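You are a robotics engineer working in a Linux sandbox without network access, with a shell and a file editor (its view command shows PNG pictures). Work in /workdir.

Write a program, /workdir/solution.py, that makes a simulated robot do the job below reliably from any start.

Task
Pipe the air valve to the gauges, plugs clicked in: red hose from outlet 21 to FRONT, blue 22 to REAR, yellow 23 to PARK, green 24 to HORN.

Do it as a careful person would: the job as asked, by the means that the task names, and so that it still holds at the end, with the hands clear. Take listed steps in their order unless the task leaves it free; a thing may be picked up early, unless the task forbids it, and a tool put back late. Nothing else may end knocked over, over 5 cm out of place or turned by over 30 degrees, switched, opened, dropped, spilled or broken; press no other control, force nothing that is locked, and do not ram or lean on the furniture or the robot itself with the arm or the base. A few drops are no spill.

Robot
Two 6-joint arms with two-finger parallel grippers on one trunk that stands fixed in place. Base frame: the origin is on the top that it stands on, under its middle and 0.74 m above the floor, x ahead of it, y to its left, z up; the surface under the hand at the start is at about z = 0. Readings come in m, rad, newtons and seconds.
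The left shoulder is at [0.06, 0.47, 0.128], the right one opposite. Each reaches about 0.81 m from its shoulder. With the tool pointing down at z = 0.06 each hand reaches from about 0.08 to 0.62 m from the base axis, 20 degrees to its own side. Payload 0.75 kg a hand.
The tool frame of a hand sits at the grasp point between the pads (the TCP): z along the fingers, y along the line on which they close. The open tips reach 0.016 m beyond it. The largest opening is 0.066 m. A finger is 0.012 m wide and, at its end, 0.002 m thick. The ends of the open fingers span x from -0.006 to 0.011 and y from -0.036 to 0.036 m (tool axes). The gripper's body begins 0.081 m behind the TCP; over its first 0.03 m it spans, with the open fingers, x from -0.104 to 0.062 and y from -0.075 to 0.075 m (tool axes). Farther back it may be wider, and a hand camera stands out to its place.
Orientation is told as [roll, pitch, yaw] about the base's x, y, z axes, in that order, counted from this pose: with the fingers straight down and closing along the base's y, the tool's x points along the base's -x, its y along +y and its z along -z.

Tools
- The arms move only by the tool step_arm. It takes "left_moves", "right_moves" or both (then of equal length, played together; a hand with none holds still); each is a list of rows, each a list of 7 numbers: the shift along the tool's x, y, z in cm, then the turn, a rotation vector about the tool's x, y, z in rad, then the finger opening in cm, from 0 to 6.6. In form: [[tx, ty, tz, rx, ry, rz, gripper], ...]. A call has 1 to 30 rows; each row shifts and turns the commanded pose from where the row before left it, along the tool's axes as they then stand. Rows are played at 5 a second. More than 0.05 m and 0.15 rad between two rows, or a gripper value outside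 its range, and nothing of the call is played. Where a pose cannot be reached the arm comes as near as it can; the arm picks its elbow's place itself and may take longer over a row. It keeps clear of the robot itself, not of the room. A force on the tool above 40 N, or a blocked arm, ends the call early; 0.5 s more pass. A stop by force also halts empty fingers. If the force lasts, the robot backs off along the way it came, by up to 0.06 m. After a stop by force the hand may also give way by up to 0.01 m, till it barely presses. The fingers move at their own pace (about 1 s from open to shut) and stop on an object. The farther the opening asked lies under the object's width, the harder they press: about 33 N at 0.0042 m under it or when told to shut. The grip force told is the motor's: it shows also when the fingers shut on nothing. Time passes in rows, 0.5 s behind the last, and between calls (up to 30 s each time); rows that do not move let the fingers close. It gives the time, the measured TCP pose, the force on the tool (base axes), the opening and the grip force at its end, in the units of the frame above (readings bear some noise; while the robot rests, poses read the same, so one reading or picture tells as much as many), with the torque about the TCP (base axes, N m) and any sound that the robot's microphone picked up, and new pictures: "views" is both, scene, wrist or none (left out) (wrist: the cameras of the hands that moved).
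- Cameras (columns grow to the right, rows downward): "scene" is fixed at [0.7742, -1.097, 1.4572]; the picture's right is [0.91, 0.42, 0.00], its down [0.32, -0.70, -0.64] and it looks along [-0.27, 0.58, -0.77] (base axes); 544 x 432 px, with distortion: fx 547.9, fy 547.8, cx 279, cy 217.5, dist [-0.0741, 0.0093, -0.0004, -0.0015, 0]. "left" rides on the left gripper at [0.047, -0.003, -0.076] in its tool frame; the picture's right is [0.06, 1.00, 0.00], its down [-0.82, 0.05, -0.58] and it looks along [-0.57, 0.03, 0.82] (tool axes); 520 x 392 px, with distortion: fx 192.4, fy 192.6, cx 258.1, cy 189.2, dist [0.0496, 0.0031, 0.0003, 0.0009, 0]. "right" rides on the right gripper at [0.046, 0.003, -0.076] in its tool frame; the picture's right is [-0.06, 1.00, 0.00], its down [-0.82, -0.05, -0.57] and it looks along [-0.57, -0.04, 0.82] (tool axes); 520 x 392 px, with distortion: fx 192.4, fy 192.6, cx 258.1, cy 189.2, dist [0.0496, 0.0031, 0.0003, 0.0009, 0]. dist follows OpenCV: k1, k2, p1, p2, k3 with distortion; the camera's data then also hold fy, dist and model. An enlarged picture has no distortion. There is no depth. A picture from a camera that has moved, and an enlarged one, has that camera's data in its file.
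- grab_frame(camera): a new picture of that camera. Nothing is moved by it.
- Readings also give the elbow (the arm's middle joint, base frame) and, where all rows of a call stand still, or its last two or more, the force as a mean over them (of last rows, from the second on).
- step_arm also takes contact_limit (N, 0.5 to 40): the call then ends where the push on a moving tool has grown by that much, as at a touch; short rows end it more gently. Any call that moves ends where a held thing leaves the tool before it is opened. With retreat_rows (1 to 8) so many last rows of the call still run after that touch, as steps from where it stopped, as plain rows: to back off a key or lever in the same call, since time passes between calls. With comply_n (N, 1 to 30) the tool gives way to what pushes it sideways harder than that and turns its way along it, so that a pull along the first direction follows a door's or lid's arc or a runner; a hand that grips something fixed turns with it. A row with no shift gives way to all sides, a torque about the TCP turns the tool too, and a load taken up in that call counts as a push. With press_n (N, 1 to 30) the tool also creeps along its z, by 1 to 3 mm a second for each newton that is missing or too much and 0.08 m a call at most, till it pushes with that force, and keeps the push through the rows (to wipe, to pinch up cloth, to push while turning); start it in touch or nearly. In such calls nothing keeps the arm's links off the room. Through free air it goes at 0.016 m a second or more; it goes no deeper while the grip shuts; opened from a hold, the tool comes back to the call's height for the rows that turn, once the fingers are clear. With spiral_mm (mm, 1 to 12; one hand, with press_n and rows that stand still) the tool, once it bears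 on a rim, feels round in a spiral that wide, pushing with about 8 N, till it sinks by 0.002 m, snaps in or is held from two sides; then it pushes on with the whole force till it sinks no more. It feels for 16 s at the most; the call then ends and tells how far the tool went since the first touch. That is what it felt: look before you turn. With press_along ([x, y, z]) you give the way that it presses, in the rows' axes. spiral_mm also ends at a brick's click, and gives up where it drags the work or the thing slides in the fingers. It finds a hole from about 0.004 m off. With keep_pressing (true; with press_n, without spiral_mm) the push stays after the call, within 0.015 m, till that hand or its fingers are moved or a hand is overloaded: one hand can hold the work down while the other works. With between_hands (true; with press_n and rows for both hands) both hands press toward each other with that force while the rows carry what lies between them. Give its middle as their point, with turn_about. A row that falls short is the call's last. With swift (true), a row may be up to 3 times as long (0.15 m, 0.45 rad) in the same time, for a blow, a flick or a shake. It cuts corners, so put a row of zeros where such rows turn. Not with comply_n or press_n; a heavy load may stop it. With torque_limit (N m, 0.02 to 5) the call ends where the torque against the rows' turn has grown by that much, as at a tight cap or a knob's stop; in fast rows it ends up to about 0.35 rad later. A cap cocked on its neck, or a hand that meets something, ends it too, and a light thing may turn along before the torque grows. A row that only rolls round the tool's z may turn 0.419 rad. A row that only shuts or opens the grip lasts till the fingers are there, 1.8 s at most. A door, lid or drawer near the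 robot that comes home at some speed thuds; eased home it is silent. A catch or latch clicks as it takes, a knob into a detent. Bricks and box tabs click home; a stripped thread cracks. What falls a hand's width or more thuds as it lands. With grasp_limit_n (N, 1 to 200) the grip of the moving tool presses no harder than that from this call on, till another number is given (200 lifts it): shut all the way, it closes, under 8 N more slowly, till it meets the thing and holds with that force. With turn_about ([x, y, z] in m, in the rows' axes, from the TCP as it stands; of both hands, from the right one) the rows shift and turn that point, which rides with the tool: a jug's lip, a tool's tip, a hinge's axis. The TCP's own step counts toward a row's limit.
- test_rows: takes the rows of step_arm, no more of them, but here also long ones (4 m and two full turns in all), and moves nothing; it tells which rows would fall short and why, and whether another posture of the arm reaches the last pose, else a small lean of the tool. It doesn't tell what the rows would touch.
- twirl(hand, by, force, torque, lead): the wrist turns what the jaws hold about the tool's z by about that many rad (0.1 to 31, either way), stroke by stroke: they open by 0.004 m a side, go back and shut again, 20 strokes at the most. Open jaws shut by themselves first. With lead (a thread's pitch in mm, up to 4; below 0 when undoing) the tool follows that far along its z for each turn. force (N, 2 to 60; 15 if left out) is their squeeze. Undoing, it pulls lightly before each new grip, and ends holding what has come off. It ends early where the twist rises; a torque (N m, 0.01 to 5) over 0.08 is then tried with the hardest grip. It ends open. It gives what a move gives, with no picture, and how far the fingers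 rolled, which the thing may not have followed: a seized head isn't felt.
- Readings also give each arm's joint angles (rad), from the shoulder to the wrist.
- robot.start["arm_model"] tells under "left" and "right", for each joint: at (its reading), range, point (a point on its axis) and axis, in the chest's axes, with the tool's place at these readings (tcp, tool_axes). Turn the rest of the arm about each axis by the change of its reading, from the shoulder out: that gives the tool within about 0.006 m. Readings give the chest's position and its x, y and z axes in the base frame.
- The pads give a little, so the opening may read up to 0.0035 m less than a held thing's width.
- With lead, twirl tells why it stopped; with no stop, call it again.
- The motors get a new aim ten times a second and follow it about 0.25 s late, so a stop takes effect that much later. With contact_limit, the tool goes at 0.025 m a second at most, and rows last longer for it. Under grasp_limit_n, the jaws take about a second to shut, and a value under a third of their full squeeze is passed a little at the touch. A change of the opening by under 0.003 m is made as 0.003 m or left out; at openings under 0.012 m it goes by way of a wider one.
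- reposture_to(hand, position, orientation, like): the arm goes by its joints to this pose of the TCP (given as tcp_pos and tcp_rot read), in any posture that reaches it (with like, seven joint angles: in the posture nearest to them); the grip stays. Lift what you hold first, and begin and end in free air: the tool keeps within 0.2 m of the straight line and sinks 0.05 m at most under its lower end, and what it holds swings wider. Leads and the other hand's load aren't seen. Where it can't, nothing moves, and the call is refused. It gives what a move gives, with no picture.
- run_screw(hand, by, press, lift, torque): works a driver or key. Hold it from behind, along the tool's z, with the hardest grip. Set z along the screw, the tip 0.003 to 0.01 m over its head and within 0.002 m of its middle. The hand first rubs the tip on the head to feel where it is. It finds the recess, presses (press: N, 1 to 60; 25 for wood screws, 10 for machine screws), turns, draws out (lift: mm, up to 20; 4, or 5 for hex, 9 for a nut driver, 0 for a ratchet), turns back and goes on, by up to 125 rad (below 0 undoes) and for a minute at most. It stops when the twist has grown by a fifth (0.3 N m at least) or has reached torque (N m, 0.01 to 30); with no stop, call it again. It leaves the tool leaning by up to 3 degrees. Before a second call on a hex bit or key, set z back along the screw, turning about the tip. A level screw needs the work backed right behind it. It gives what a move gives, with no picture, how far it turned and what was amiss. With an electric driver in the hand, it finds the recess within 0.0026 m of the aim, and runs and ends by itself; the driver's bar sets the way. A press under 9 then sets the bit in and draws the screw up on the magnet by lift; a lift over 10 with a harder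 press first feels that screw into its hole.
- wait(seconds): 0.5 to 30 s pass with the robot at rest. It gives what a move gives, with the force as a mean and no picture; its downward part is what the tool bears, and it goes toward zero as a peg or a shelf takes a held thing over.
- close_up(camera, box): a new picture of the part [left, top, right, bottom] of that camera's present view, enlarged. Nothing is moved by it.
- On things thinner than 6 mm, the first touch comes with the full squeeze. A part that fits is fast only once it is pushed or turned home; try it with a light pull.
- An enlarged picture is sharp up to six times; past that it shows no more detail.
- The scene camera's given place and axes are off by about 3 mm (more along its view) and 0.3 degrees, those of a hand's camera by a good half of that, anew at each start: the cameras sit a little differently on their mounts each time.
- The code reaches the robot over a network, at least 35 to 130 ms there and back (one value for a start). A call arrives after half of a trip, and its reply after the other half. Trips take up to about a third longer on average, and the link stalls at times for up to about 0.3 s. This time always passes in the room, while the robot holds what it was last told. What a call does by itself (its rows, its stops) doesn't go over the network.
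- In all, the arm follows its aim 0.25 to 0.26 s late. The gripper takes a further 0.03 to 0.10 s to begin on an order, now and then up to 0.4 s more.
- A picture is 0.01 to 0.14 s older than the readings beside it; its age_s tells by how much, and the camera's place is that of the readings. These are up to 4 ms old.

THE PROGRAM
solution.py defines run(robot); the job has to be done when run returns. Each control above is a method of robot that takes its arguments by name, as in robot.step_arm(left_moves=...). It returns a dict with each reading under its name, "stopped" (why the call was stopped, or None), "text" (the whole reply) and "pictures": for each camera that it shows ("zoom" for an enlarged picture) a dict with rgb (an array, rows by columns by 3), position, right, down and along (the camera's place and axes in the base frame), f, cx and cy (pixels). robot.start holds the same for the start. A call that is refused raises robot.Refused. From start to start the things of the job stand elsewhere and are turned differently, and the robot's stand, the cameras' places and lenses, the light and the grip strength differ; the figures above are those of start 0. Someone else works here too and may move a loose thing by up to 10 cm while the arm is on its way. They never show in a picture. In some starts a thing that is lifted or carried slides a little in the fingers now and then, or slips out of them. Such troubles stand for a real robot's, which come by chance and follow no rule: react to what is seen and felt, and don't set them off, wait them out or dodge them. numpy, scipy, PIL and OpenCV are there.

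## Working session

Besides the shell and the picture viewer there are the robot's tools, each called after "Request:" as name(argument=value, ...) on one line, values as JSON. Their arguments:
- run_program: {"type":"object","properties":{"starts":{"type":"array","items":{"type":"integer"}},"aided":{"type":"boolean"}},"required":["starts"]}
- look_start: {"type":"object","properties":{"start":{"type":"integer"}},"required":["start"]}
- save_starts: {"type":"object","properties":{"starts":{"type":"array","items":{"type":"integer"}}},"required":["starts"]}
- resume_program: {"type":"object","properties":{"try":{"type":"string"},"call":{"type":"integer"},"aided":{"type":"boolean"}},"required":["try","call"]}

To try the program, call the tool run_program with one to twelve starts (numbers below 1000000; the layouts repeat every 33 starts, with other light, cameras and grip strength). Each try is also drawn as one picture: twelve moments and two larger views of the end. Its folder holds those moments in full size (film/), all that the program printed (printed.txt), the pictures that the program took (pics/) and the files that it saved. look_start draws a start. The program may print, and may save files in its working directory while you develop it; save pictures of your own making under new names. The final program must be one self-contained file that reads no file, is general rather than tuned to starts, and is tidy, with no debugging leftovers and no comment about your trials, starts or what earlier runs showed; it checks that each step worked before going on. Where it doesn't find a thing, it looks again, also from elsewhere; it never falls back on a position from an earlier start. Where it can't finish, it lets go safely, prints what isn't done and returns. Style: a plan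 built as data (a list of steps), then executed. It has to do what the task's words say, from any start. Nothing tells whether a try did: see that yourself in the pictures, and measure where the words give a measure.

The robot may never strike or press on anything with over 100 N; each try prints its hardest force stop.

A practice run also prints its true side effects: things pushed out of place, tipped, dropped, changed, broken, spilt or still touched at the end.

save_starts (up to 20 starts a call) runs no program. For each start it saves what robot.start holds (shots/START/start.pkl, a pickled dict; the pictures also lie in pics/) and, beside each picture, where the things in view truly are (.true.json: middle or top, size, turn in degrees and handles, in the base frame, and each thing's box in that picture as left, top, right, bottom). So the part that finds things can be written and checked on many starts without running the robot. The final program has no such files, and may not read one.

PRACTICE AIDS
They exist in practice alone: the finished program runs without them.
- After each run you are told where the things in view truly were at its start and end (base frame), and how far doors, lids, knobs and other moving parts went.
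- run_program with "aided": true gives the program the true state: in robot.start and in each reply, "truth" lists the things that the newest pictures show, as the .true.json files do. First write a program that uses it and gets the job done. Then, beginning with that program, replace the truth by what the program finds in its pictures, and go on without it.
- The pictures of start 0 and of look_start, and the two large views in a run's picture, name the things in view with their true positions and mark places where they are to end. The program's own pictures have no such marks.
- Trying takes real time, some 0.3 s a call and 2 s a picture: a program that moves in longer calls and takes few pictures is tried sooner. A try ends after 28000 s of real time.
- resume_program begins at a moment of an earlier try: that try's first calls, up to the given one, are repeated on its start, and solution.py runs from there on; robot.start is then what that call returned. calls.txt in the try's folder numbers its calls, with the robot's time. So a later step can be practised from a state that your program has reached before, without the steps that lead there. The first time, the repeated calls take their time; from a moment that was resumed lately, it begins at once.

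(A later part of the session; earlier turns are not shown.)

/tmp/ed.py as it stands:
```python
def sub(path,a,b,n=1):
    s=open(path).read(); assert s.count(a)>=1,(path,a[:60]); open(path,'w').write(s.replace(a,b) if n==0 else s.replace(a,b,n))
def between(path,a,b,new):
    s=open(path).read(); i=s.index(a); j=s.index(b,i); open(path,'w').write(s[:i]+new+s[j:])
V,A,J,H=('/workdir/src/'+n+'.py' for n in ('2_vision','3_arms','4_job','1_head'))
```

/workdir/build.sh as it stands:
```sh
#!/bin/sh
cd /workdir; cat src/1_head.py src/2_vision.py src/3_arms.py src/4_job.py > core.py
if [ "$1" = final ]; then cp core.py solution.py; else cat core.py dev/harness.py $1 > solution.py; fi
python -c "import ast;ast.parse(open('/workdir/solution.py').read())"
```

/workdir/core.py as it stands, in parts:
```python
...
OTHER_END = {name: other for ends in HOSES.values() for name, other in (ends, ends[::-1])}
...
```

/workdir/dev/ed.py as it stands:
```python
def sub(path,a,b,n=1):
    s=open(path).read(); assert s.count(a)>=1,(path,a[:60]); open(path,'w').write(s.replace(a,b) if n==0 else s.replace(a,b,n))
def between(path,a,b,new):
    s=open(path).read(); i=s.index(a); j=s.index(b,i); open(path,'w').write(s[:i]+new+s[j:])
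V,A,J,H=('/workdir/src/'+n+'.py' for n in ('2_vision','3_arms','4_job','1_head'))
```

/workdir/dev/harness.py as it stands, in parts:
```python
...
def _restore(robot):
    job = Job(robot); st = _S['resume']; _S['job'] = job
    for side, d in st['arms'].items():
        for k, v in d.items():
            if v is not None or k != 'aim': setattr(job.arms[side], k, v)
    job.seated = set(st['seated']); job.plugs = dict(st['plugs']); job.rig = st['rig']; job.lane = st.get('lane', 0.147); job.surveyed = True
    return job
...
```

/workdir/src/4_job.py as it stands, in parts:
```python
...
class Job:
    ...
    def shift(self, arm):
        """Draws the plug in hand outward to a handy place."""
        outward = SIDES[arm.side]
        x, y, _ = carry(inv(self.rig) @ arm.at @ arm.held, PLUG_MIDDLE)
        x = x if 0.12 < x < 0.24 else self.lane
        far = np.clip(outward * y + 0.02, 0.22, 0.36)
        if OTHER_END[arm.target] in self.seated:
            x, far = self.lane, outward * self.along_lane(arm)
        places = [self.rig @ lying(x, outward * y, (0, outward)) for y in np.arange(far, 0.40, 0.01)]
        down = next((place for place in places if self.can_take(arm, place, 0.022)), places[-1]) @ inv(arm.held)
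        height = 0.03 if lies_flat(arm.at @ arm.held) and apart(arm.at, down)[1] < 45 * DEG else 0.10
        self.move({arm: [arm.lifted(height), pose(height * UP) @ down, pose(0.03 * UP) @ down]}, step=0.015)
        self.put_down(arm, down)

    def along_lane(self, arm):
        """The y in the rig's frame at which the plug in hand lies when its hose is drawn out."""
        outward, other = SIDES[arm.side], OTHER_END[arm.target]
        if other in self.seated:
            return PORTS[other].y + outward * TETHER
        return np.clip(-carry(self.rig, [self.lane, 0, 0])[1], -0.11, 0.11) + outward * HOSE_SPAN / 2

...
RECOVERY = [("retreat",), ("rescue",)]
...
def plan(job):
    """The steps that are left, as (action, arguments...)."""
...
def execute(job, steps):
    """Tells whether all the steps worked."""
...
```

```bash
cd /workdir; cat src/2_vision.py
```

```text
# ---------------------------------------------------------------- edge models: rows of a point and its direction

def line(a, b, step=1.0 * MM, trim=0.6 * MM):
    length = np.linalg.norm(b - a)
    along = np.linspace(trim, length - trim, max(2, int(length / step)))[:, None]
    return np.hstack([a + along * (b - a) / length, np.tile((b - a) / length, (len(along), 1))])


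def circle(radius, z, angles):
    c, s, o = np.cos(angles), np.sin(angles), np.zeros(len(angles))
    return np.column_stack([radius * c, radius * s, o + z, -s, c, o])


def hexagon(radius, z, phase=0.0):
    return circle(radius, z, phase + np.arange(6) * np.pi / 3)[:, :3]


def facing(corners, eye):
    middle = (corners + np.roll(corners, -1, 0)) / 2
    return np.sum(unit(middle * [1, 1, 0]) * unit(eye - middle), axis=1)


def flanks(radius, z0, z1, eye):
    view, half = bearing(eye), np.arccos(min(1.0, radius / np.hypot(*eye[:2])))
    sides = circle(radius, 0, np.array([view - half, view + half]))[:, :3]
    return [line(side + z0 * UP, side + z1 * UP, trim=0.3 * MM) for side in sides]


def plug_edges(eye):
    rims = [hexagon(r * MM, z * MM) for r, z in ((8.66, 0), (8.66, -6.3), (8.3, -7.1), (8.3, -26.3), (7.5, -27))]
    seen = facing(rims[0], eye) > 0.12
    edges = [circle(2.9 * MM, PLUG_TIP[2], bearing(eye) + np.linspace(-0.9, 0.9, 8))]
    for i in range(6):
        if seen[i] or seen[i - 1]:
            edges += [line(rims[k][i], rims[k + 1][i], 1.5 * MM) for k in (0, 2)]
        if seen[i]:
            edges += [line(rim[i], rim[(i + 1) % 6], 1.3 * MM) for rim in rims]
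    for radius, z0, z1 in ((3.82, 2.5, 5.5), (3.82, 8.2, 11.5), (4.8, -34.0, -29.0)):
        edges += flanks(radius * MM, z0 * MM, z1 * MM, eye)
    return np.vstack(edges)


def port_edges(eye, empty=True):
    top, rim, foot = (hexagon(r * MM, z * MM, np.pi / 6) for r, z in ((10.65, 0), (11.45, -0.8), (11.45, -6)))
    side, rise = facing(rim, eye), unit(eye)[2]
    around = np.linspace(0, 2 * np.pi, 24, endpoint=False)
    edges = [circle(radius * MM, 0, around) for radius in (5.1, 4.2) if empty]
    for i in range(6):
        outline = foot if side[i] > 0 else rim if side[i] + 0.87 * rise > 0 else top
        if empty or side[i] > 0:
            edges.append(line(outline[i], outline[(i + 1) % 6], 1.5 * MM, 1.0 * MM))
        if (side[i] > 0) != (side[i - 1] > 0) and rise < 0.8:
            edges.append(line(rim[i], foot[i]))
    return np.vstack(edges + [np.zeros((0, 6))])


def rig_edges(seated):
    top = np.c_[MANIFOLD, np.full(4, -6 * MM)]
    outline = [line(top[i - 1], top[i], 4 * MM, 3 * MM) for i in range(4)]
    return lambda eye: np.vstack(
        outline + [port_edges(eye - mouth(name), name not in seated) + [*mouth(name), 0, 0, 0] for name in PORTS])


# ---------------------------------------------------------------- pictures

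ROLLS = (0, -15, 15, 30)


def doubled(normal):
    """Directions at twice their angle, so that opposite ones are alike."""
    return np.c_[normal ** 2 @ [1, -1], 2 * normal.prod(1)]


class View:
    """An enlarged, undistorted picture. Poses that go in and come out are in the base frame."""

    def __init__(self, picture, camera):
        self.rgb = cv2.GaussianBlur(picture["rgb"].astype(np.float32), (0, 0), 0.8)
        self.f, self.centre = picture["f"], np.array([picture["cx"], picture["cy"]])
        self.size = np.array(self.rgb.shape[1::-1])
        self.camera = camera
        r, g, b = cv2.split(self.rgb)
        grey = (r + g + b) / 3
        self.gain = 1 / (cv2.GaussianBlur(grey, (0, 0), 12) + 25)
        self.layers = cv2.merge([grey, r - g, (r + g) / 2 - b])

    def project(self, points):
        return points[..., :2] / np.maximum(points[..., 2:], 1e-3) * self.f + self.centre

    def pixels(self, points):
        return self.project(carry(inv(self.camera), points))

    def inside(self, uv):
        return np.all((uv >= 2) & (uv < self.size - 3), axis=-1)

    @staticmethod
    def sample(image, uv):
        return cv2.remap(image, np.clip(uv, -9, 9999).astype(np.float32), None, cv2.INTER_LINEAR,
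                         borderMode=cv2.BORDER_REPLICATE)

    def mask(self, colour):
        r, g, b = cv2.split(np.log(self.rgb + 12))
        red, blue = r - g, b - g
        masks = {"red": (red > 0.24) & (red + blue > 0.17), "green": (red < -0.25) & (blue < -0.05),
                 "blue": (blue > 0.1) & (blue - red > 0.36), "yellow": (blue + 1.5 * red < -0.4) & (red > -0.2)}
        return (masks[colour] & (self.rgb.max(2) > 30)).astype(np.uint8)

    def outline(self, model, T):
        """The model's edge points in view (camera frame), their pixels and the edges' normals in the picture."""
        T = inv(self.camera) @ T
        edges = model(inv(T)[:3, 3])
        points = carry(T, edges[:, :3])
        uv = self.project(points)
        along = self.project(points + 1e-4 * edges[:, 3:] @ T[:3, :3].T) - uv
        keep = self.inside(uv) & (points[:, 2] > 0.02)
        return points[keep], uv[keep], unit(along[keep] + 1e-9) @ [[0, 1], [-1, 0]], len(edges)

    def edge_offsets(self, uv, normal, reach):
        """How far along each normal the nearest clear edge lies, and how clear it is."""
        steps = np.arange(-reach - 1.5, reach + 1.6, 0.5)
        across = uv[:, None] + steps[:, None] * normal[:, None]
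        along = (normal @ [[0, 1], [-1, 0]])[:, None]
        profile = sum(self.sample(self.layers, across + k * along) for k in (-1.5, 0, 1.5)) / 3
        slope = np.linalg.norm(profile[:, 2:] - profile[:, :-2], axis=2) * self.sample(self.gain, uv[:, None])
        left, mid, right, steps = slope[:, :-2], slope[:, 1:-1], slope[:, 2:], steps[2:-2]
        merit = np.where((mid >= left) & (mid > right), np.sqrt(mid) * np.exp(-(steps / (reach + 1)) ** 2), 0)
        at = np.arange(len(uv)), merit.argmax(1)
        bend = np.maximum(2 * mid[at] - left[at] - right[at], 1e-6)
        offset = steps[at[1]] + 0.25 * np.clip((right[at] - left[at]) / bend, -1, 1)
        return offset, np.where(merit[at] > 0, np.clip(mid[at] / 0.04 - 0.25, 0, 1), 0)

    def refine(self, model, T, pivot, axes, slack):
        """Pulls the model onto the picture's edges, within about `slack` of these axes. Gives pose and match."""
        to_camera = inv(self.camera)
        prior = np.r_[np.full(3, 1 / 0.02), np.full(3, 1 / slack)] ** 2
        for reach in (6, 5, 4, 3, 2, 2, 1.5, 1.5):
            points, uv, normal, _ = self.outline(model, T)
            if len(uv) < 20:
                return T, 0.0
            offset, strength = self.edge_offsets(uv, normal, reach)
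            push = np.c_[normal, -np.sum(normal * points[:, :2], 1) / points[:, 2]] * self.f / points[:, 2:]
            lever = points - carry(to_camera @ T, pivot)
            J = np.hstack([push @ to_camera[:3, :3], np.cross(lever, push) @ to_camera[:3, :3]])
            drift, step = np.r_[0, 0, 0, turn_of(T[:3, :3] @ axes.T)], np.zeros(6)
            for scale in (reach, reach / 2, reach / 3):
                weight = strength / (1 + ((offset - J @ step) / scale) ** 2) ** 2 / 4
                step = np.linalg.solve(J.T @ (J * weight[:, None]) + np.diag(prior),
                                       J.T @ (weight * offset) - prior * drift)
            T = placed(turn(step[3:]) @ T[:3, :3], pivot, carry(T, pivot) + step[:3])
        return T, self.match(model, T)

    def hits(self, uv, normal):
        offset, strength = self.edge_offsets(uv, normal, 2)
        return strength * np.exp(-(offset / 1.2) ** 2)

    def match(self, model, T):
        """The share of the model's edges that the picture shows."""
        _, uv, normal, total = self.outline(model, T)
        return self.hits(uv, normal).sum() / total if len(uv) >= 20 else 0.0

    def evidence(self, model, T):
        """How much more of the model the picture shows than clutter would, by length in the picture."""
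        points, uv, normal, _ = self.outline(model, T)
        if len(uv) < 20:
            return 0.0
        weight = (self.sample(self.gain, uv[None])[0] > 0) * 0.12 / np.linalg.norm(points, axis=1)
        return weight @ (self.hits(uv, normal) - 0.4)

    @cached_property
    def directions(self):
        gx, gy = (cv2.Sobel(self.layers, cv2.CV_32F, *d, scale=1 / 8) * self.gain[..., None] for d in ((1, 0), (0, 1)))
        xx, yy, xy = (gx * gx).sum(2), (gy * gy).sum(2), (gx * gy).sum(2)
        return cv2.GaussianBlur(cv2.merge([xx - yy, 2 * xy]) / (xx + yy + 0.03 ** 2)[..., None], (0, 0), 1.5)

    def swivel(self, model, T, pivot):
        """The best few fits of the model, turned every way by up to 12 degrees about its pivot."""
        points, _, normal, _ = self.outline(model, T)
        if len(points) < 20:
            return []
        centre, turns = carry(inv(self.camera) @ T, pivot), turn(spins(*[range(-12, 13, 2)] * 3))
        field = self.sample(cv2.GaussianBlur(self.directions, (0, 0), 1.5),
                            self.project((points - centre) @ turns.transpose(0, 2, 1) + centre))
        scores = np.sum(field * doubled(normal) / points[:, 2:], axis=(1, 2))
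        starts = [self.camera @ placed(turns[i], centre, centre) @ inv(self.camera) @ T for i in np.argsort(-scores)[:3]]
        return [self.refine(model, start, pivot, start[:3, :3], 0.1)[0] for start in starts]

    def locate(self, model, guess, pivot, reach, turns, depths, slack, colour=None):
        """The best fit within `reach` (m, across the view) of the guess, tried at several turns and distances.

        With a colour, the pivot has to lie on it.
        """
        eye, centre = self.camera[:3, 3], carry(guess, pivot)
        ray = carry(inv(self.camera), centre)
        span = int(np.clip(reach * self.f / max(ray[2], 0.02), 2, 200))
        field = cv2.copyMakeBorder(self.directions, *[span] * 4, cv2.BORDER_CONSTANT, value=0)
        allowed = 1 if colour is None else cv2.getRectSubPix(self.mask(colour), [2 * span + 1] * 2, self.project(ray))
        starts = []
        for T in (placed(guess[:3, :3] @ turn(t), pivot, eye + d * (centre - eye)) for t in turns for d in depths):
            _, uv, normal, total = self.outline(model, T)
            if len(uv) < 20:
                continue
            xy = np.rint(uv).astype(int)
            low, high = xy.min(0), xy.max(0) + 1
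            template = np.zeros((*(high - low)[::-1], 2), np.float32)
            np.add.at(template, tuple((xy - low).T[::-1]), doubled(normal))
            window = field[low[1]:high[1] + 2 * span, low[0]:high[0] + 2 * span]
            _, score, _, at = cv2.minMaxLoc(allowed * cv2.matchTemplate(window, template, cv2.TM_CCORR))
            shift = np.array([at[0] - span, at[1] - span, 0]) * ray[2] / self.f
            swing = turn(self.camera[:3, :3] @ np.cross(unit(ray), unit(ray + shift)))
            starts.append((score / total, placed(swing, eye, eye) @ T, T[:3, :3]))
        starts.sort(key=lambda start: -start[0])
        fits = [self.refine(model, T, pivot, axes, slack) for _, T, axes in starts[:6]]
        return max(fits, key=lambda fit: fit[1], default=(guess, 0.0))

    def manifold(self):
        """How well the blue top of the manifold shows, and the rough pose of the rig that follows from it."""
        step, low = 2 * MM, np.array([-0.05, -0.6])
        x, y = np.meshgrid(*(start + step * np.arange(n) for start, n in zip(low, (350, 600))), indexing="ij")
        uv = self.pixels(np.dstack([x, y, np.full_like(x, RIG_HEIGHT - 0.012)]))
        blue = (self.sample(self.mask("blue"), uv) * self.inside(uv)).astype(np.float32)
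        middle, grid = MANIFOLD.mean(0), np.moveaxis(np.mgrid[-75:76, -75:76], 0, 2) * step
        best = (0.0, None)
        for yaw in np.arange(-45, 46, 2) * DEG:
            beyond = np.max(np.abs(grid @ about_z(yaw)[:2, :2]) - (MANIFOLD[2] - middle), axis=2)
            template = np.where(beyond < 0, 1.0, np.where(beyond < 0.015, -0.5, 0.0)) / np.sum(beyond < 0)
            _, score, _, at = cv2.minMaxLoc(cv2.filter2D(blue, -1, template, borderType=cv2.BORDER_CONSTANT))
            if score > best[0]:
                best = score, placed(about_z(yaw), np.r_[middle, 0], np.r_[low + step * np.array(at[::-1]), RIG_HEIGHT])
        return best

    def lumps(self, colour, height):
        """Places where that colour is as thick as a plug's body at about this height, or somewhat above it."""
        mask = cv2.morphologyEx(self.mask(colour), cv2.MORPH_CLOSE, np.ones((3, 3), np.uint8))
        thickness = cv2.distanceTransform(mask, cv2.DIST_L2, cv2.DIST_MASK_PRECISE)
        places = []
        for _ in range(40):
            _, radius, _, at = cv2.minMaxLoc(thickness)
            if radius < 2.5:
                break
            cv2.circle(thickness, at, int(2.5 * radius), 0, -1)
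            ray = np.r_[(np.array(at) - self.centre) / self.f, 1]
            place = carry(self.camera, ray * self.f * PLUG_RADIUS / radius)
            eye = self.camera[:3, 3]
            share = (height - eye[2]) / (place[2] - eye[2])
            if 0.5 < share < 2.0:
                places.append(eye + (place - eye) * (share if share < 1.15 else 1))
        return places

    def is_plug(self, plug, match, colour):
        """Whether the fit is of a whole plug, seen from its side, with a body of that colour and a steel nose."""
        across = np.cross(unit(plug[:3, 3] - self.camera[:3, 3]), plug[:3, 2])
        facets = [pose(aside * MM * unit(across)) @ plug for aside in (-6, 0, 6)]  # glare may bleach one of them
        return (match > 0.45 and np.linalg.norm(across) > 0.53
                and self.inside(self.pixels(carry(plug, [PLUG_TIP / 2, PLUG_TAIL]))).all()
                and any(self.shows(facet, colour, -24, -10) > 0.6 for facet in facets)
                and all(self.shows(plug, other, -24, -10) < 0.2 for other in HOSES if other != colour)
                and self.shows(plug, colour, 7, 13) < 0.5)

    def plug_near(self, place, colour):
        """The plug of that colour at about this place, however it is turned; None if there is none."""
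        ray = unit(place - self.camera[:3, 3])
        seeds = [axes_along(ray) @ about_z(heading * DEG) @ about_y((90 + dip) * DEG) @ about_z((roll - 90) * DEG)
                 for heading, dip, roll in product(range(0, 360, 10), (0, -30, 30), (-20, 0, 20))]
        rough, _ = self.locate(plug_edges, pose(place - PLUG_MIDDLE), PLUG_MIDDLE, 0.010,
                               [turn_of(seed) for seed in seeds], (1, 0.88, 1.12), 0.3, colour)
        best, merit = None, 0.56
        for flip in (0, np.pi):
            plug, match = self.locate(plug_edges, rough @ placed(about_y(flip), PLUG_MIDDLE, PLUG_MIDDLE), PLUG_MIDDLE,
                                      0.008, spins((0, -12, 12), z=ROLLS), (0.92, 1, 1.08), 0.2, colour)
            hose = self.shows(plug, colour, -44, -37) - self.shows(plug, colour, 10, 17)  # it leaves at the tail
            if (self.is_plug(plug, match, colour) and np.linalg.norm(carry(plug, PLUG_MIDDLE) - place) < 0.07
                    and hose >= 0 and match + 0.06 * hose > merit):
                best, merit = plug, match + 0.06 * hose
        return best

    def blank_out(self, plug):
        """Leaves the plug's own edges out of later fits."""
        for radius, ends in ((9.5 * MM, (0.5 * MM, -0.04)), (5 * MM, (0, PLUG_TIP[2]))):
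            corners = np.vstack([circle(radius, z, np.arange(12) * np.pi / 6)[:, :3] for z in ends])
            cv2.fillConvexPoly(self.gain, cv2.convexHull(np.int32(self.pixels(carry(plug, corners)))), 0)

    def rig(self, seated, guess, pivot, reach):
        """The rig's pose as this view shows it."""
        model, errors = rig_edges(seated), (0, -3, 3, -6, 6)
        guess, _ = self.locate(model, guess, pivot, reach, spins(z=errors), np.linspace(0.84, 1.16, 9), 0.1)
        guess, _ = self.locate(model, guess, pivot, 0.008, spins(errors, errors, errors[:3]), (1,), 0.1)
        return self.locate(model, guess, pivot, 0.012, spins(), np.linspace(0.94, 1.06, 7), 0.005)[0]

    def open_ports(self, guess):
        """The places of the few things around this pose that look most like an open port."""
        across = axes_along(unit(guess[:3, 3] - self.camera[:3, 3]))
        fits = [self.locate(port_edges, pose(across @ [x, y, 0]) @ guess, np.zeros(3), 0.015, spins(),
                            np.geomspace(0.7, 1.4, 9), 0.1) for x, y in product((-0.03, 0, 0.03), repeat=2)]
        places = []
        for port, match in sorted(fits, key=lambda fit: -fit[1]):
            if match > 0.45 and all(np.linalg.norm(self.pixels(port[:3, 3]) - self.pixels(other)) > 10 for other in places):
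                places.append(port[:3, 3])
        return places[:4]

    def rig_close_by(self, seated, guess, name):
        """The rig's pose in a low view of that port, and the evidence for it. Each port seen is tried under each name."""
        model = rig_edges(seated)
        fits = [self.rig(seated, guess, mouth(name), 0.035)]
        for place, other in product(self.open_ports(guess @ pose(mouth(name))), PORTS):
            if other not in seated and np.linalg.norm(carry(guess, mouth(other)) - place) < 0.055:
                fits += self.swivel(model, placed(guess[:3, :3], mouth(other), place), mouth(other))
        return max(((rig, self.evidence(model, rig)) for rig in fits), key=lambda fit: fit[1])

    def port(self, guess, reach):
        """The pose of one open port, turned as guessed, and its match."""
        port, match = self.locate(port_edges, guess, np.zeros(3), reach, spins(), 1 + reach * np.linspace(-9, 9, 9), 0.005)
        in_reach = apart(port, guess)[0] < 2 * reach + 0.008 and self.inside(self.pixels(port[:3, 3]))
        return port, match if in_reach else 0.0

    def shows(self, plug, colour, start, end):
        """The share of a stretch of the plug's axis, given in mm, that has this colour."""
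        stretch = np.outer(np.linspace(start, end, 9) * MM, UP)
        return self.sample(self.mask(colour), self.pixels(carry(plug, stretch))[None]).mean()


def camera_pose(picture):
    axes = np.array([picture["right"], picture["down"], picture["along"]]).T
    return pose(picture["position"], Rotation.from_matrix(axes).as_matrix())
```

```bash
cd /workdir; ls runs | tail -12; ls runs/060*/ ; cat dev/resume.py; cat /tmp/go_on.py; cat dev/harness.py | head -80; cat dev/inj3.py
```

```text
056_start426
057_start405
057_start416
058_start405
058_start416
058_start422
058_start426
059_start405
059_start407
059_start416
059_start426
060_start407
calls.txt
film
film.png
log.pkl
pics
printed.txt
solution.py
state.pkl
trace.txt
# usage: resume.py RUN CALL [script.py]  -> builds solution.py for resume_program
import sys,pickle,glob,base64,subprocess
run,call=sys.argv[1],int(sys.argv[2])
S=pickle.load(open(glob.glob(f'/workdir/runs/{run}*')[0]+'/state.pkl','rb'))
st=dict(S[max(k for k in S if k!='pictures' and k<=call)],pictures=S['pictures'])
print(st['step'],st['seated'])
body=open(sys.argv[3]).read() if len(sys.argv)>3 else ''
open('/tmp/extra.py','w').write(f"import base64\n_S['resume']=_pk.loads(base64.b64decode({base64.b64encode(pickle.dumps(st))!r}))\n_S['calls']={call}\n"+body)
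subprocess.run(['/workdir/build.sh','/tmp/extra.py'])
def _run(robot):
    job = _restore(robot)
    done = execute(job, plan(job))
    for _ in range(5):
        done = done or execute(job, RECOVERY) and execute(job, plan(job))


# ================= trial harness (not part of the final program)
import pickle as _pk, time as _time, traceback as _tb
np.set_printoptions(precision=1, suppress=True, linewidth=200)
_LOG, _TXT, _S = [], [], dict(t=0, step='', calls=0)
def _p(*a): _TXT.append(f"{_S['t']:.0f} " + ' '.join(map(str, a)))
def _wrap(cls, name, after=None, before=None):
    f = getattr(cls, name)
    def g(*a, **k):
        if before: before(*a, **k)
        r = f(*a, **k)
        if after: after(r, *a, **k)
        return r
    setattr(cls, name, g)
_STATE = {}
_KEYS = ('aim', 'opening', 'mount', 'route', 'held', 'port', 'heading', 'target', 'snapped', 'skew')
def _snap():
    job = _S.get('job')
    if job is not None:
        _STATE[_S['calls']] = dict(arms={a.side: {k: __import__('copy').copy(getattr(a, k)) for k in _KEYS} for a in job.arms.values()}, seated=set(job.seated), plugs=dict(job.plugs), rig=job.rig, lane=job.lane, step=_S['step'], port=_S.get('port'))
def _restore(robot):
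    job = Job(robot); st = _S['resume']; _S['job'] = job
    for side, d in st['arms'].items():
        for k, v in d.items():
            if v is not None or k != 'aim': setattr(job.arms[side], k, v)
    job.seated = set(st['seated']); job.plugs = dict(st['plugs']); job.rig = st['rig']; job.lane = st.get('lane', 0.147); job.surveyed = True
    return job
class _Robot:
    def __init__(s, r):
        s.r, s.start, s.Refused = r, dict(r.start), r.Refused
        if _S.get('resume'): s.start['pictures'] = _S['resume']['pictures']
    def close_up(s, **k):
        r = s.r.close_up(**k); p = r['pictures']['zoom']; _S['truth'] = r.get('truth')
        _LOG.append(dict(cam=k['camera'], pic=dict(p, rgb=cv2.imencode('.jpg', p['rgb'][..., ::-1], [1, 97])[1]), tag=_S['step'], fits=[], t=_S['t']))
        _S['calls'] += 1
        return r
    def step_arm(s, **k):
        r = s.r.step_arm(**k); _S['t'] = r['time_s']; _S['calls'] += 1; _snap()
        ex = [l for l in r['text'].split('\n') if not l.startswith(('left_', 'right_', 'chest', 'time_s', 'left joints', 'right joints', 'stopped in', 'stops so far'))]
        if ex or (r['stopped'] and 'as was asked' not in r['stopped']): _p('  !! call', _S['calls'], (r['stopped'] or '')[:150], ex)
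        return r
def _loc(r, v, model, guess, pivot, reach, *a, **k):
    T, q = r; kind = 'plug' if model is plug_edges else 'port' if model is port_edges else 'rig'
    if q > 0: _LOG[-1]['fits'].append((kind, T, q, v.outline(model, T)[1], guess, np.array(pivot), reach))
    _p(f'    pic {len(_LOG)-1} {kind} q {q:.2f} d', (carry(T, pivot) - carry(guess, pivot)) * 1000, 'rot', np.degrees(turn_of(T[:3, :3] @ guess[:3, :3].T)))
_wrap(View, 'locate', _loc)
def _true(arm):
    P = [t for t in _S.get('truth') or [] if t['name'].endswith('plug')]
    if not P: return []
    t = min(P, key=lambda t: np.linalg.norm(t['centre'] - carry(arm.at @ arm.held, [0, 0, -0.0107])))
    return ['TRUE z', t['centre'][2], 'tilt', t.get('tilt')]
def _sp(ok, job, arm, name):
    if not ok: return _p('  sight', name, 'FAILED')
    _p(f'  sight {name} tip', arm.tip() * 1000, 'axis', np.degrees((inv(arm.port) @ arm.at @ arm.held)[:2, 2]), 'skew', np.degrees(turn_of(arm.skew[:3, :3])))
_wrap(Job, 'sight_port', _sp)
_wrap(Job, 'sight_rig', _sp)
_wrap(Job, 'sight_held', lambda r, job, arm: _p('  held', arm.held[:3, 3] * 1000, np.degrees(np.arctan2(*arm.held[[0, 2], 2])).round(1), 'off', (inv(arm.held)[:3, 3] - grip_on_plug(GRIP_LEAN)[:3, 3]) * 1000, 'w', arm.width, *_true(arm)))
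_wrap(Job, 'find', lambda r, job, c, names: _p('  found', {n: ((inv(job.rig) @ p)[:3, 3] * 1000, (inv(job.rig) @ p)[:3, 2]) for n, p in job.plugs.items()}))
def _rc(r, v, seated, guess, name):
    T, e = r; _TXT[:] = [l for l in _TXT if f' pic {len(_LOG)-1} ' not in l]; _LOG[-1]['fits'] = [('rig', T, e, v.outline(rig_edges(seated), T)[1], guess, mouth(name), 0.035)]
    _p(f'    pic {len(_LOG)-1} rig evidence {e:.0f} d', (carry(T, mouth(name)) - carry(guess, mouth(name))) * 1000, 'rot', np.degrees(turn_of(T[:3, :3] @ guess[:3, :3].T)))
_wrap(View, 'rig_close_by', _rc)
for _n in ('feel', 'rock'):
    _wrap(Job, _n, lambda r, job, arm, f, *a, _n=_n: _p(f'  {_n} {f}', *a, 'tip', arm.tip() * 1000, 'F', arm.force, 'w', arm.width, 'call', _S['calls']))
_wrap(Job, 'settle', lambda r, job, arm, goal, tol: _p('  settled', (arm.at[:3, 3] - goal[:3, 3]) * 1000, round(np.degrees(apart(arm.at, goal)[1]), 1)))
_wrap(Job, 'take', lambda r, job, c, name, *a: (lambda arm: _p(f'  gripped {arm.side} z', arm.at[2, 3].round(4), 'F', arm.force))(job.arm_of(name)))
_wrap(Job, 'regrip', lambda r, job, arm, h: _p('  FERRULE' if h.higher else '  BODY', 'w', arm.width))
def _mv(r, job, routes, *a, **k):
    for arm, route in routes.items():
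        bad = [i for i, T in enumerate(route) if not reaches(arm.side, T)]
        _p(f'    moved {arm.side}', (arm.at[:3, 3] - route[-1][:3, 3]) * 1000, *(['UNREACH', bad, inverse(arm.side, route[bad[0]]).round(2).tolist()] if bad else []))
_wrap(Job, 'move', _mv)
def _step(name):
    def before(job, *a):
        _S['step'] = name + ' ' + ' '.join(getattr(x, 'side', None) or str(x) for x in a); _S['job'] = job; _snap(); _p('STEP', _S['step'], 'call', _S['calls'])
    return before
for _n in ('survey', 'find', 'pick_up', 'shift', 'catch', 'take', 'bring', 'enter', 'click', 'let_go', 'retreat', 'lay_down', 'inspect'):
    if hasattr(Job, _n): _wrap(Job, _n, before=_step(_n))
_ti = Trouble.__init__

# ---- no-click bench (dev only): some pushes are too light
_WEAK = Counter({'21': 2, 'FRONT': 0, 'REAR': 6, 'PARK': 2, 'HORN': 6})
_push = Job.push
def _push2(job, arm, pushes):
    if _WEAK[arm.target] > 0:
        _WEAK[arm.target] -= 1; pushes = ((11, 3),); _p('INJECT weak', arm.target)
    _push(job, arm, pushes)
Job.push = _push2
def _cap(job, *a, **k):
    if _S["t"] > 1700: raise RuntimeError('time cap')
_wrap(Job, 'move', before=_cap)
def _tour(r, job):
    if _S.get('toured'): return
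    _S['toured'] = True; _p('STEP tour')
    for l in LOOKOUTS:
        for arm in job.arms.values():
            job.move({o: [job.lookout(arm, *l)[1] if o is arm else job.home(o)] for o in job.arms.values()})
            if l[0] < 0.1: arm.look(job.lookout(arm, *l)[0], 0.42)
    job.go_home()
_wrap(Job, 'survey', _tour)
```

```bash
cd /workdir; grep -v "pic \|moved\|settled" runs/060_start407/trace.txt | cut -c1-220 | head -90
```

```text
0 STEP pick_up blue ['REAR'] call 282
0 STEP find blue ['REAR'] call 282
631   found {'REAR': (array([ 25.4, 327.6, -40.7]), array([ 0.4,  0.9, -0.1]))}
631 STEP take blue REAR 0.0 call 297
644   held [13.3  2.   6.4] 90.2 off [ 1.7 -1.6 12.9] w 0.016 TRUE z 0.02 tilt 85
644   gripped left z 0.027 F [-4.4  4.6 18.4]
644 STEP shift left call 306
653 STEP find blue ['REAR'] call 310
664   found {'REAR': (array([146.4, 266.4, -39.3]), array([ 0.8,  0.6, -0.2]))}
664 STEP take blue REAR 0.2617993877991494 call 316
678   held [14.4  1.8  7.2] 74.5 off [ 1.7 -4.9 10.4] w 0.014 TRUE z 0.023 tilt 79
678   gripped left z 0.0277 F [-0.7  1.8  7.6]
678 STEP shift left call 325
689 STEP find blue ['REAR'] call 329
699   found {'REAR': (array([154.1, 270.9, -39. ]), array([ 0.8,  0.6, -0.1]))}
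699 STEP take blue REAR 0.2617993877991494 call 335
720   held [13.9  1.6  5. ] 76.4 off [ 1.7 -6.4 11.6] w 0.014 TRUE z 0.025 tilt 83
720   gripped left z 0.028 F [-0.9  2.9  7.5]
720 STEP shift left call 346
731 STEP find blue ['REAR'] call 350
742   found {'REAR': (array([158.4, 280.9, -39.7]), array([ 0.8,  0.6, -0.1]))}
742 STEP take blue REAR 0.2617993877991494 call 356
755   held [12.4  1.7 10. ] 71.8 off [ 1.8 -2.3 11.3] w 0.016 TRUE z 0.021 tilt 82
755   gripped left z 0.0285 F [-3.8  3.  12.1]
755 STEP shift left call 365
766 STEP find blue ['REAR'] call 369
777   found {'REAR': (array([148.9, 276.1, -39. ]), array([ 0.8,  0.6, -0.1]))}
777 STEP take blue REAR 0.2617993877991494 call 375
790   held [13.1  1.9  7.8] 76.2 off [ 1.8 -3.5 11.7] w 0.0157 TRUE z 0.022 tilt 80
790   gripped left z 0.0279 F [-1.7  3.  11.4]
790 STEP shift left call 384
801 STEP find blue ['REAR'] call 388
811   found {'REAR': (array([144.1, 274.4, -39.2]), array([ 0.8,  0.6, -0.2]))}
811 STEP take blue REAR 0.2617993877991494 call 394
824   held [15.1  1.8  5.5] 74.8 off [ 1.9 -6.6 10.2] w 0.014 TRUE z 0.024 tilt 79
824   gripped left z 0.0277 F [-2.1  2.2  9.6]
824 STEP shift left call 403
835 TROUBLE a blue plug is out of reach
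835 STEP retreat  call 407
840 STEP lay_down  call 411
842 STEP pick_up blue ['REAR'] call 413
842 STEP find blue ['REAR'] call 413
853   found {'REAR': (array([152.9, 273.3, -39.1]), array([ 0.8,  0.6, -0.1]))}
853 STEP take blue REAR 0.2617993877991494 call 419
870   held [13.4  1.9  8.3] 76.5 off [ 1.8 -3.1 11.3] w 0.0157 TRUE z 0.021 tilt 81
870   gripped left z 0.0281 F [-0.1 -0.3  5.5]
870 STEP shift left call 429
881 STEP find blue ['REAR'] call 433
893   found {'REAR': (array([151.7, 272.6, -39.5]), array([ 0.8,  0.6, -0.1]))}
893 STEP take blue REAR 0.2617993877991494 call 439
910   held [13.4  1.9  7.8] 76.6 off [ 1.8 -3.5 11.4] w 0.0157 TRUE z 0.022 tilt 80
910   gripped left z 0.0278 F [ 0.1 -0.3  5.6]
910 STEP shift left call 449
921 STEP find blue ['REAR'] call 453
931   found {'REAR': (array([159.4, 278.2, -40. ]), array([ 0.8,  0.6, -0.1]))}
931 STEP take blue REAR 0.2617993877991494 call 459
944   held [14.3  1.6  9.3] 73.3 off [ 1.8 -3.2  9.9] w 0.016 TRUE z 0.021 tilt 82
944   gripped left z 0.0283 F [-3.1  3.6 11.4]
944 STEP shift left call 468
956 STEP find blue ['REAR'] call 472
968   found {'REAR': (array([145. , 271.7, -39.1]), array([ 0.8,  0.6, -0.2]))}
968 STEP take blue REAR 0.2617993877991494 call 478
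980   held [14.3  1.8  6.2] 74.5 off [ 1.8 -5.8 10.8] w 0.014 TRUE z 0.023 tilt 79
980   gripped left z 0.0277 F [-1.7  2.6  5.5]
980 STEP shift left call 487
992 STEP find blue ['REAR'] call 491
1002   found {'REAR': (array([154.1, 273.6, -39.1]), array([ 0.8,  0.6, -0.1]))}
1002 STEP take blue REAR 0.2617993877991494 call 497
1016   held [13.2  2.   8.1] 76.5 off [ 1.7 -3.2 11.4] w 0.016 TRUE z 0.022 tilt 81
1016   gripped left z 0.0282 F [-4.   1.9 13.5]
1016 STEP shift left call 506
1027 STEP find blue ['REAR'] call 510
1039   found {'REAR': (array([145.6, 273.1, -39.5]), array([ 0.8,  0.6, -0.2]))}
1039 STEP take blue REAR 0.2617993877991494 call 516
1052   held [14.9  1.8  6.1] 74.3 off [ 2.  -6.1 10.2] w 0.014 TRUE z 0.024 tilt 79
1052   gripped left z 0.0276 F [-0.6  1.   3.9]
1052 STEP shift left call 525
1063 TROUBLE a blue plug is out of reach
1063 STEP retreat  call 529
1068 STEP lay_down  call 533
1070 STEP pick_up blue ['REAR'] call 535
1070 STEP find blue ['REAR'] call 535
1082   found {'REAR': (array([160.3, 281.2, -39.6]), array([ 0.7,  0.7, -0.1]))}
1082 STEP take blue REAR 0.2617993877991494 call 541
1095   held [12.   1.9  8.9] 74.5 off [ 1.6 -2.6 12.2] w 0.016 TRUE z 0.021 tilt 83
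1095   gripped left z 0.0284 F [-3.3  3.6 12.7]
1095 STEP shift left call 550
1107 STEP find blue ['REAR'] call 554
1119   found {'REAR': (array([150.2, 272. , -39.5]), array([ 0.8,  0.6, -0.2]))}
1119 STEP take blue REAR 0.2617993877991494 call 560
```

View /workdir/runs/060_start407/film.png

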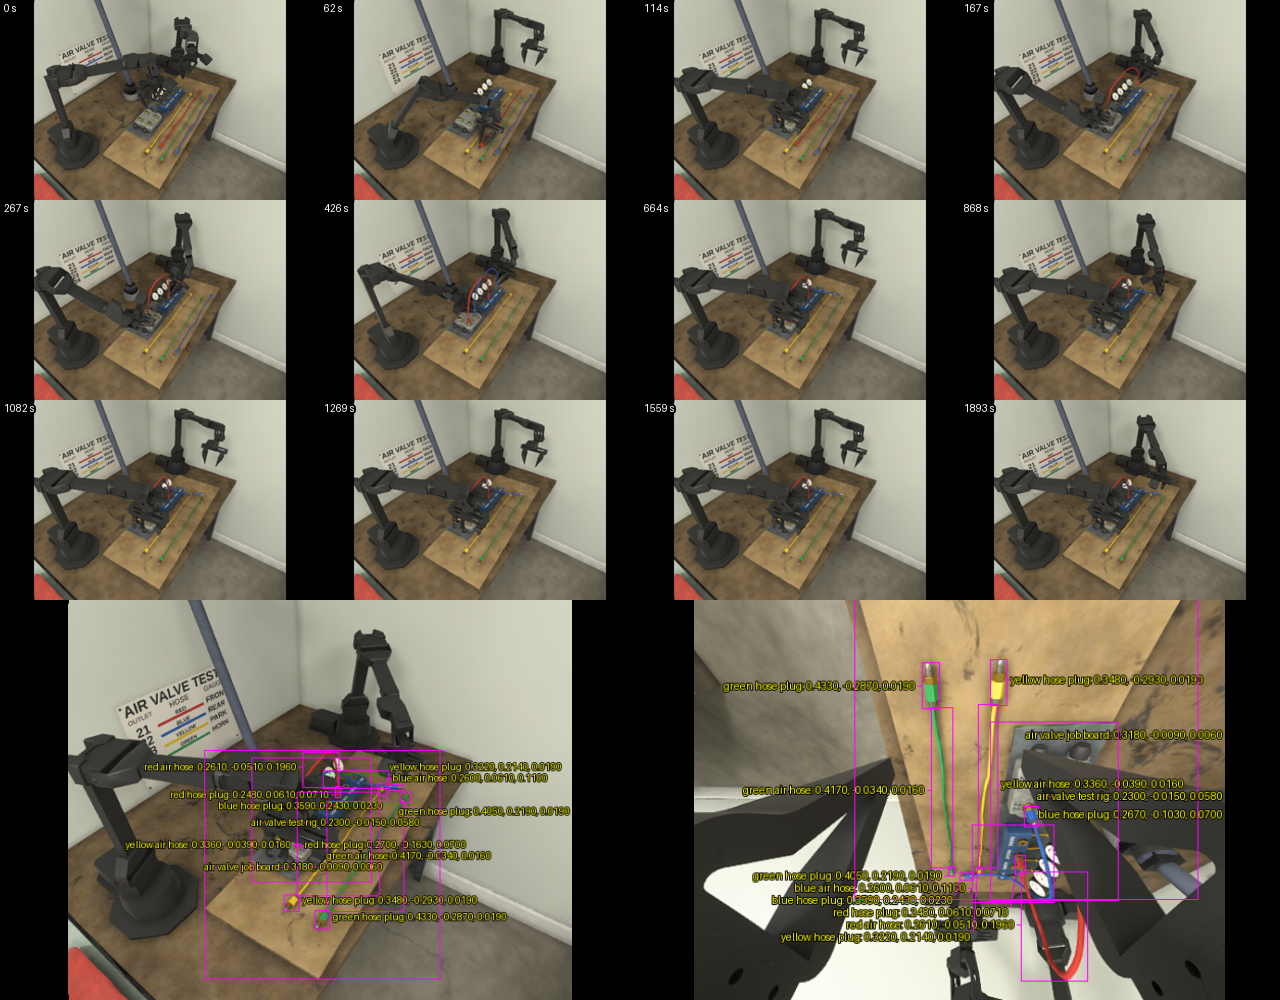

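```bash
cd /workdir/dev; python - <<'E'
from ed import *
sub(J,"""        if OTHER_END[arm.target] in self.seated:
            x, far = self.lane, outward * self.along_lane(arm)
        places""","""        if OTHER_END[arm.target] in self.seated:  # its hose turns it back, so each shift lays it farther from the rig
            x, far = np.clip(x + 0.04, self.lane, 0.21), outward * self.along_lane(arm)
        places""")
E
cd /workdir; sed -n '/def shift/,/def along_lane/p' src/4_job.py; cat > /tmp/go_on.py <<'E'
def _run(robot):
    job = _restore(robot)
    done = execute(job, plan(job))
    for _ in range(2):
        done = done or execute(job, RECOVERY) and execute(job, plan(job))
E
python dev/resume.py 059_start407 282 /tmp/go_on.py
```

```text
    def shift(self, arm):
        """Draws the plug in hand outward to a handy place."""
        outward = SIDES[arm.side]
        x, y, _ = carry(inv(self.rig) @ arm.at @ arm.held, PLUG_MIDDLE)
        x = x if 0.12 < x < 0.24 else self.lane
        far = np.clip(outward * y + 0.02, 0.22, 0.36)
        if OTHER_END[arm.target] in self.seated:  # its hose turns it back, so each shift lays it farther from the rig
            x, far = np.clip(x + 0.04, self.lane, 0.21), outward * self.along_lane(arm)
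        places = [self.rig @ lying(x, outward * y, (0, outward)) for y in np.arange(far, 0.40, 0.01)]
        down = next((place for place in places if self.can_take(arm, place, 0.022)), places[-1]) @ inv(arm.held)
        height = 0.03 if lies_flat(arm.at @ arm.held) and apart(arm.at, down)[1] < 45 * DEG else 0.10
        self.move({arm: [arm.lifted(height), pose(height * UP) @ down, pose(0.03 * UP) @ down]}, step=0.015)
        self.put_down(arm, down)

    def along_lane(self, arm):
find blue ['REAR'] {'22', '21', 'FRONT'}
```

Request:
resume_program(try="059_start407", call=282, aided=true)

```text
start 407: the program ran to its end; ended at 1058 s after 229 calls; force stops 0; side effects: none; picture: runs/061_start407/film.png
truly, at the start (base frame, m): red air hose middle [0.373, 0.027, 0.016]; red hose plug middle [0.389, -0.226, 0.019], turned -86.0 degrees; red hose plug middle [0.357, 0.28, 0.019], turned -85.0 degrees; blue air hose middle [0.452, 0.032, 0.016]; blue hose plug middle [0.469, -0.22, 0.019], turned -85.0 degrees; blue hose plug middle [0.437, 0.286, 0.019], turned -85.0 degrees; yellow air hose middle [0.337, -0.039, 0.016]; yellow hose plug middle [0.353, -0.292, 0.019], turned -86.0 degrees; yellow hose plug middle [0.321, 0.214, 0.019], turned -85.0 degrees; green air hose middle [0.417, -0.034, 0.016]; green hose plug middle [0.433, -0.287, 0.019], turned -86.0 degrees; green hose plug middle [0.401, 0.219, 0.019], turned -85.0 degrees; air valve test rig middle [0.23, -0.014, 0.058], turned 94.0 degrees; air valve job board middle [0.317, -0.008, 0.006], turned 94.0 degrees
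truly, at the end (base frame, m): red air hose middle [0.263, -0.051, 0.195]; red hose plug middle [0.27, -0.162, 0.07], turned 71.0 degrees; red hose plug middle [0.247, 0.062, 0.071], turned 78.0 degrees; blue air hose middle [0.253, 0.035, 0.188]; blue hose plug middle [0.266, -0.102, 0.07], turned 59.0 degrees; blue hose plug middle [0.24, 0.171, 0.07], turned 115.0 degrees; yellow air hose middle [0.37, -0.057, 0.017]; yellow hose plug middle [0.368, -0.311, 0.019], turned 1.0 degrees; yellow hose plug middle [0.374, 0.197, 0.019], turned 177.0 degrees; green air hose middle [0.417, -0.037, 0.016]; green hose plug middle [0.436, -0.29, 0.019], turned -80.0 degrees; green hose plug middle [0.398, 0.216, 0.019], turned -85.0 degrees; air valve job board middle [0.318, -0.008, 0.006], turned 94.0 degrees; air valve test rig middle [0.229, -0.014, 0.058], turned 93.0 degrees
932s [take yellow PARK] Step pick_up did not work: the left hand has a poor grip on the yellow plug.
998s [take yellow PARK] Step pick_up did not work: the plug slipped out of the right hand.
1058s [shift right] Step pick_up did not work: the plug slipped out of the right hand.
seated 4 real 832
```

```bash
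cd /workdir; grep -v "pic \|moved\|settled" runs/061_start407/trace.txt | cut -c1-220 | head -120
```

```text
0 STEP pick_up blue ['REAR'] call 282
0 STEP find blue ['REAR'] call 282
631   found {'REAR': (array([ 25.7, 327.8, -40.3]), array([ 0.4,  0.9, -0.1]))}
631 STEP take blue REAR 0.0 call 297
643   held [13.6  2.   6.3] 90.2 off [ 1.7 -1.6 12.6] w 0.016 TRUE z 0.02 tilt 85
643   gripped left z 0.0269 F [-4.8  5.2 18.5]
643 STEP shift left call 306
653 STEP find blue ['REAR'] call 310
664   found {'REAR': (array([198.4, 247.9, -41.1]), array([ 0.8,  0.5, -0.2]))}
664 STEP take blue REAR 0.2617993877991494 call 316
689   held [14.3  2.   9. ] 72.8 off [ 1.8 -3.6  9.9] w 0.0154 TRUE z 0.024 tilt 70
689   gripped left z 0.0291 F [0.4 1.5 4. ]
689 STEP shift left call 328
700 STEP find blue ['REAR'] call 332
709   found {'REAR': (array([199.8, 253.9, -41.3]), array([ 0.6,  0.6, -0.5]))}
709 STEP take blue REAR call 338
730   held [15.8  1.9 17.9] 55.7 off [ 1.8 -2.2  3.1] w 0.0134 TRUE z 0.028 tilt 57
730   gripped left z 0.0399 F [-0.8 -0.8  1. ]
736 STEP bring  call 350
740 STEP enter REAR call 351
740   held [17.1  1.8 16.6] 60.3 off [ 1.8 -2.   3.2] w 0.0134 TRUE z 0.138 tilt 1
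742   sight REAR tip [29.3 63.9 61.2] axis [ 2.7 -1.9] skew [-1.7 -1.7  1.8]
746   sight 0.018 tip [-1.6  0.5 17. ] axis [0.6 0. ] skew [-1.7 -1.7  1.8]
750   held [15.6  2.8 18. ] 56.8 off [ 2.1 -1.5  3.2] w 0.0134 TRUE z 0.088 tilt 2
750   sight 0.006 tip [ 1.5 -0.8  6.4] axis [ 0.2 -1.6] skew [-1.7 -1.7  1.8]
757   feel 5 0.008 tip [-0.   1.4 -3. ] F [ 2.3 -3.1 -0.2] w 0.0134 call 362
761   rock 8 4 tip [-0.3  0.6 -5.8] F [ 1.7 -2.6  2.7] w 0.0134 call 363
761   held [14.7  3.  18.8] 52.5 off [ 2.1 -2.1  3. ] w 0.0134 TRUE z 0.076 tilt 3
761 STEP click REAR call 365
767   rock 14 4 tip [ 1.1  1.6 -7.7] F [ 0.9 -1.5 10.5] w 0.0134 call 366
771   rock 17 3 tip [ 0.7  1.3 -8.9] F [ 1.3 -1.3 13.3] w 0.0134 call 367
776   !! call 368  ['heard: snap']
776   rock 20 2.5 tip [  0.4   2.5 -12.5] F [ 3.  -4.6 11.6] w 0.0134 call 368
778   feel -4 0.003 tip [  0.6   2.1 -12.4] F [-1.3  4.3 -3.5] w 0.0134 call 369
778 STEP let_go REAR call 369
784 STEP pick_up yellow ['23', 'PARK'] call 372
784 STEP find yellow ['23', 'PARK'] call 372
806   found {'23': (array([ 112.9, -271.4,  -26.2]), array([-0.1, -1. , -0.1])), 'PARK': (array([ 98.9, 249.5, -42.7]), array([-0.1,  1. ,  0. ]))}
806 STEP take yellow 23 0.2617993877991494 call 381
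822   held [23.6 -0.5 15.5] 74.8 off [-0.6  0.8 -0.6] w 0.0154 TRUE z 0.019 tilt 91
822   gripped right z 0.0266 F [-4.6 -1.3 15.9]
822 STEP shift right call 391
830 STEP find yellow ['23', 'PARK'] call 395
858   found {'23': (array([ 152.7, -290.2,  -29.8]), array([ 0.1, -1. , -0.1])), 'PARK': (array([ 99.7, 231. , -43.6]), array([-0.1,  1. ,  0.1]))}
858 STEP take yellow PARK 0.2617993877991494 call 404
871   held [17.4  2.  12.8] 75.3 off [ 1.8 -0.1  6.2] w 0.0154 TRUE z 0.019 tilt 91
871   gripped left z 0.0296 F [ 0.2 -0.7 12.1]
871 STEP shift left call 413
879 STEP find yellow ['23', 'PARK'] call 417
899   found {'23': (array([ 148.8, -274.1,  -28.3]), array([ 0. , -1. , -0.1])), 'PARK': (array([142.6, 248.7, -42.8]), array([-0.,  1.,  0.]))}
899 STEP take yellow 23 call 425
911   held [20.2 -0.4 25.7] 50.5 off [-0.6 -0.9 -5.7] w 0.0154 TRUE z 0.019 tilt 91
911   gripped right z 0.0198 F [-3.6 -0.8 13.4]
911 STEP take yellow PARK call 434
932   held [13.   1.6 28.8] 52.6 off [ 1.8  7.  -1.6] w 0.0123 TRUE z 0.019 tilt 91
932 TROUBLE the left hand has a poor grip on the yellow plug
932 STEP retreat  call 445
942 STEP lay_down  call 451
945 STEP pick_up yellow ['23', 'PARK'] call 453
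945 STEP find yellow ['23', 'PARK'] call 453
964   found {'23': (array([ 141.2, -275.2,  -28. ]), array([-0. , -1. , -0.1])), 'PARK': (array([142.8, 248.7, -42.9]), array([0., 1., 0.]))}
964 STEP take yellow 23 call 461
976   held [19.3 -0.6 25.5] 49.4 off [-0.6 -1.2 -5. ] w 0.0154 TRUE z 0.019 tilt 91
976   gripped right z 0.0198 F [-2.7  0.3  9.7]
976 STEP take yellow PARK call 470
994   held [16.   1.9 22.2] 48.8 off [ 1.8 -1.8 -0.4] w 0.0151 TRUE z 0.019 tilt 91
994   gripped left z 0.0319 F [-0.8 -0.1  4.5]
998   !! call 481 stopped in row 12 (right hand): the held thing left the tool; the commanded pose is now the measured one []
998 TROUBLE the plug slipped out of the right hand
998 STEP retreat  call 481
1002 STEP lay_down  call 484
1014 STEP pick_up yellow ['23', 'PARK'] call 490
1014 STEP find yellow ['23', 'PARK'] call 490
1039   found {'23': (array([ 101.8, -273.3,  -26.8]), array([-0.2, -1. , -0.1])), 'PARK': (array([151.4, 245.1, -42.6]), array([0., 1., 0.]))}
1039 STEP take yellow 23 0.2617993877991494 call 499
1055   held [21.6 -0.5 14.9] 74.9 off [-0.6  0.8  1.5] w 0.0154 TRUE z 0.019 tilt 91
1055   gripped right z 0.0269 F [-5.8 -1.5 15.9]
1055 STEP shift right call 509
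1058   !! call 510 stopped in row 8 (right hand): the held thing left the tool; the commanded pose is now the measured one []
1058 TROUBLE the plug slipped out of the right hand
```

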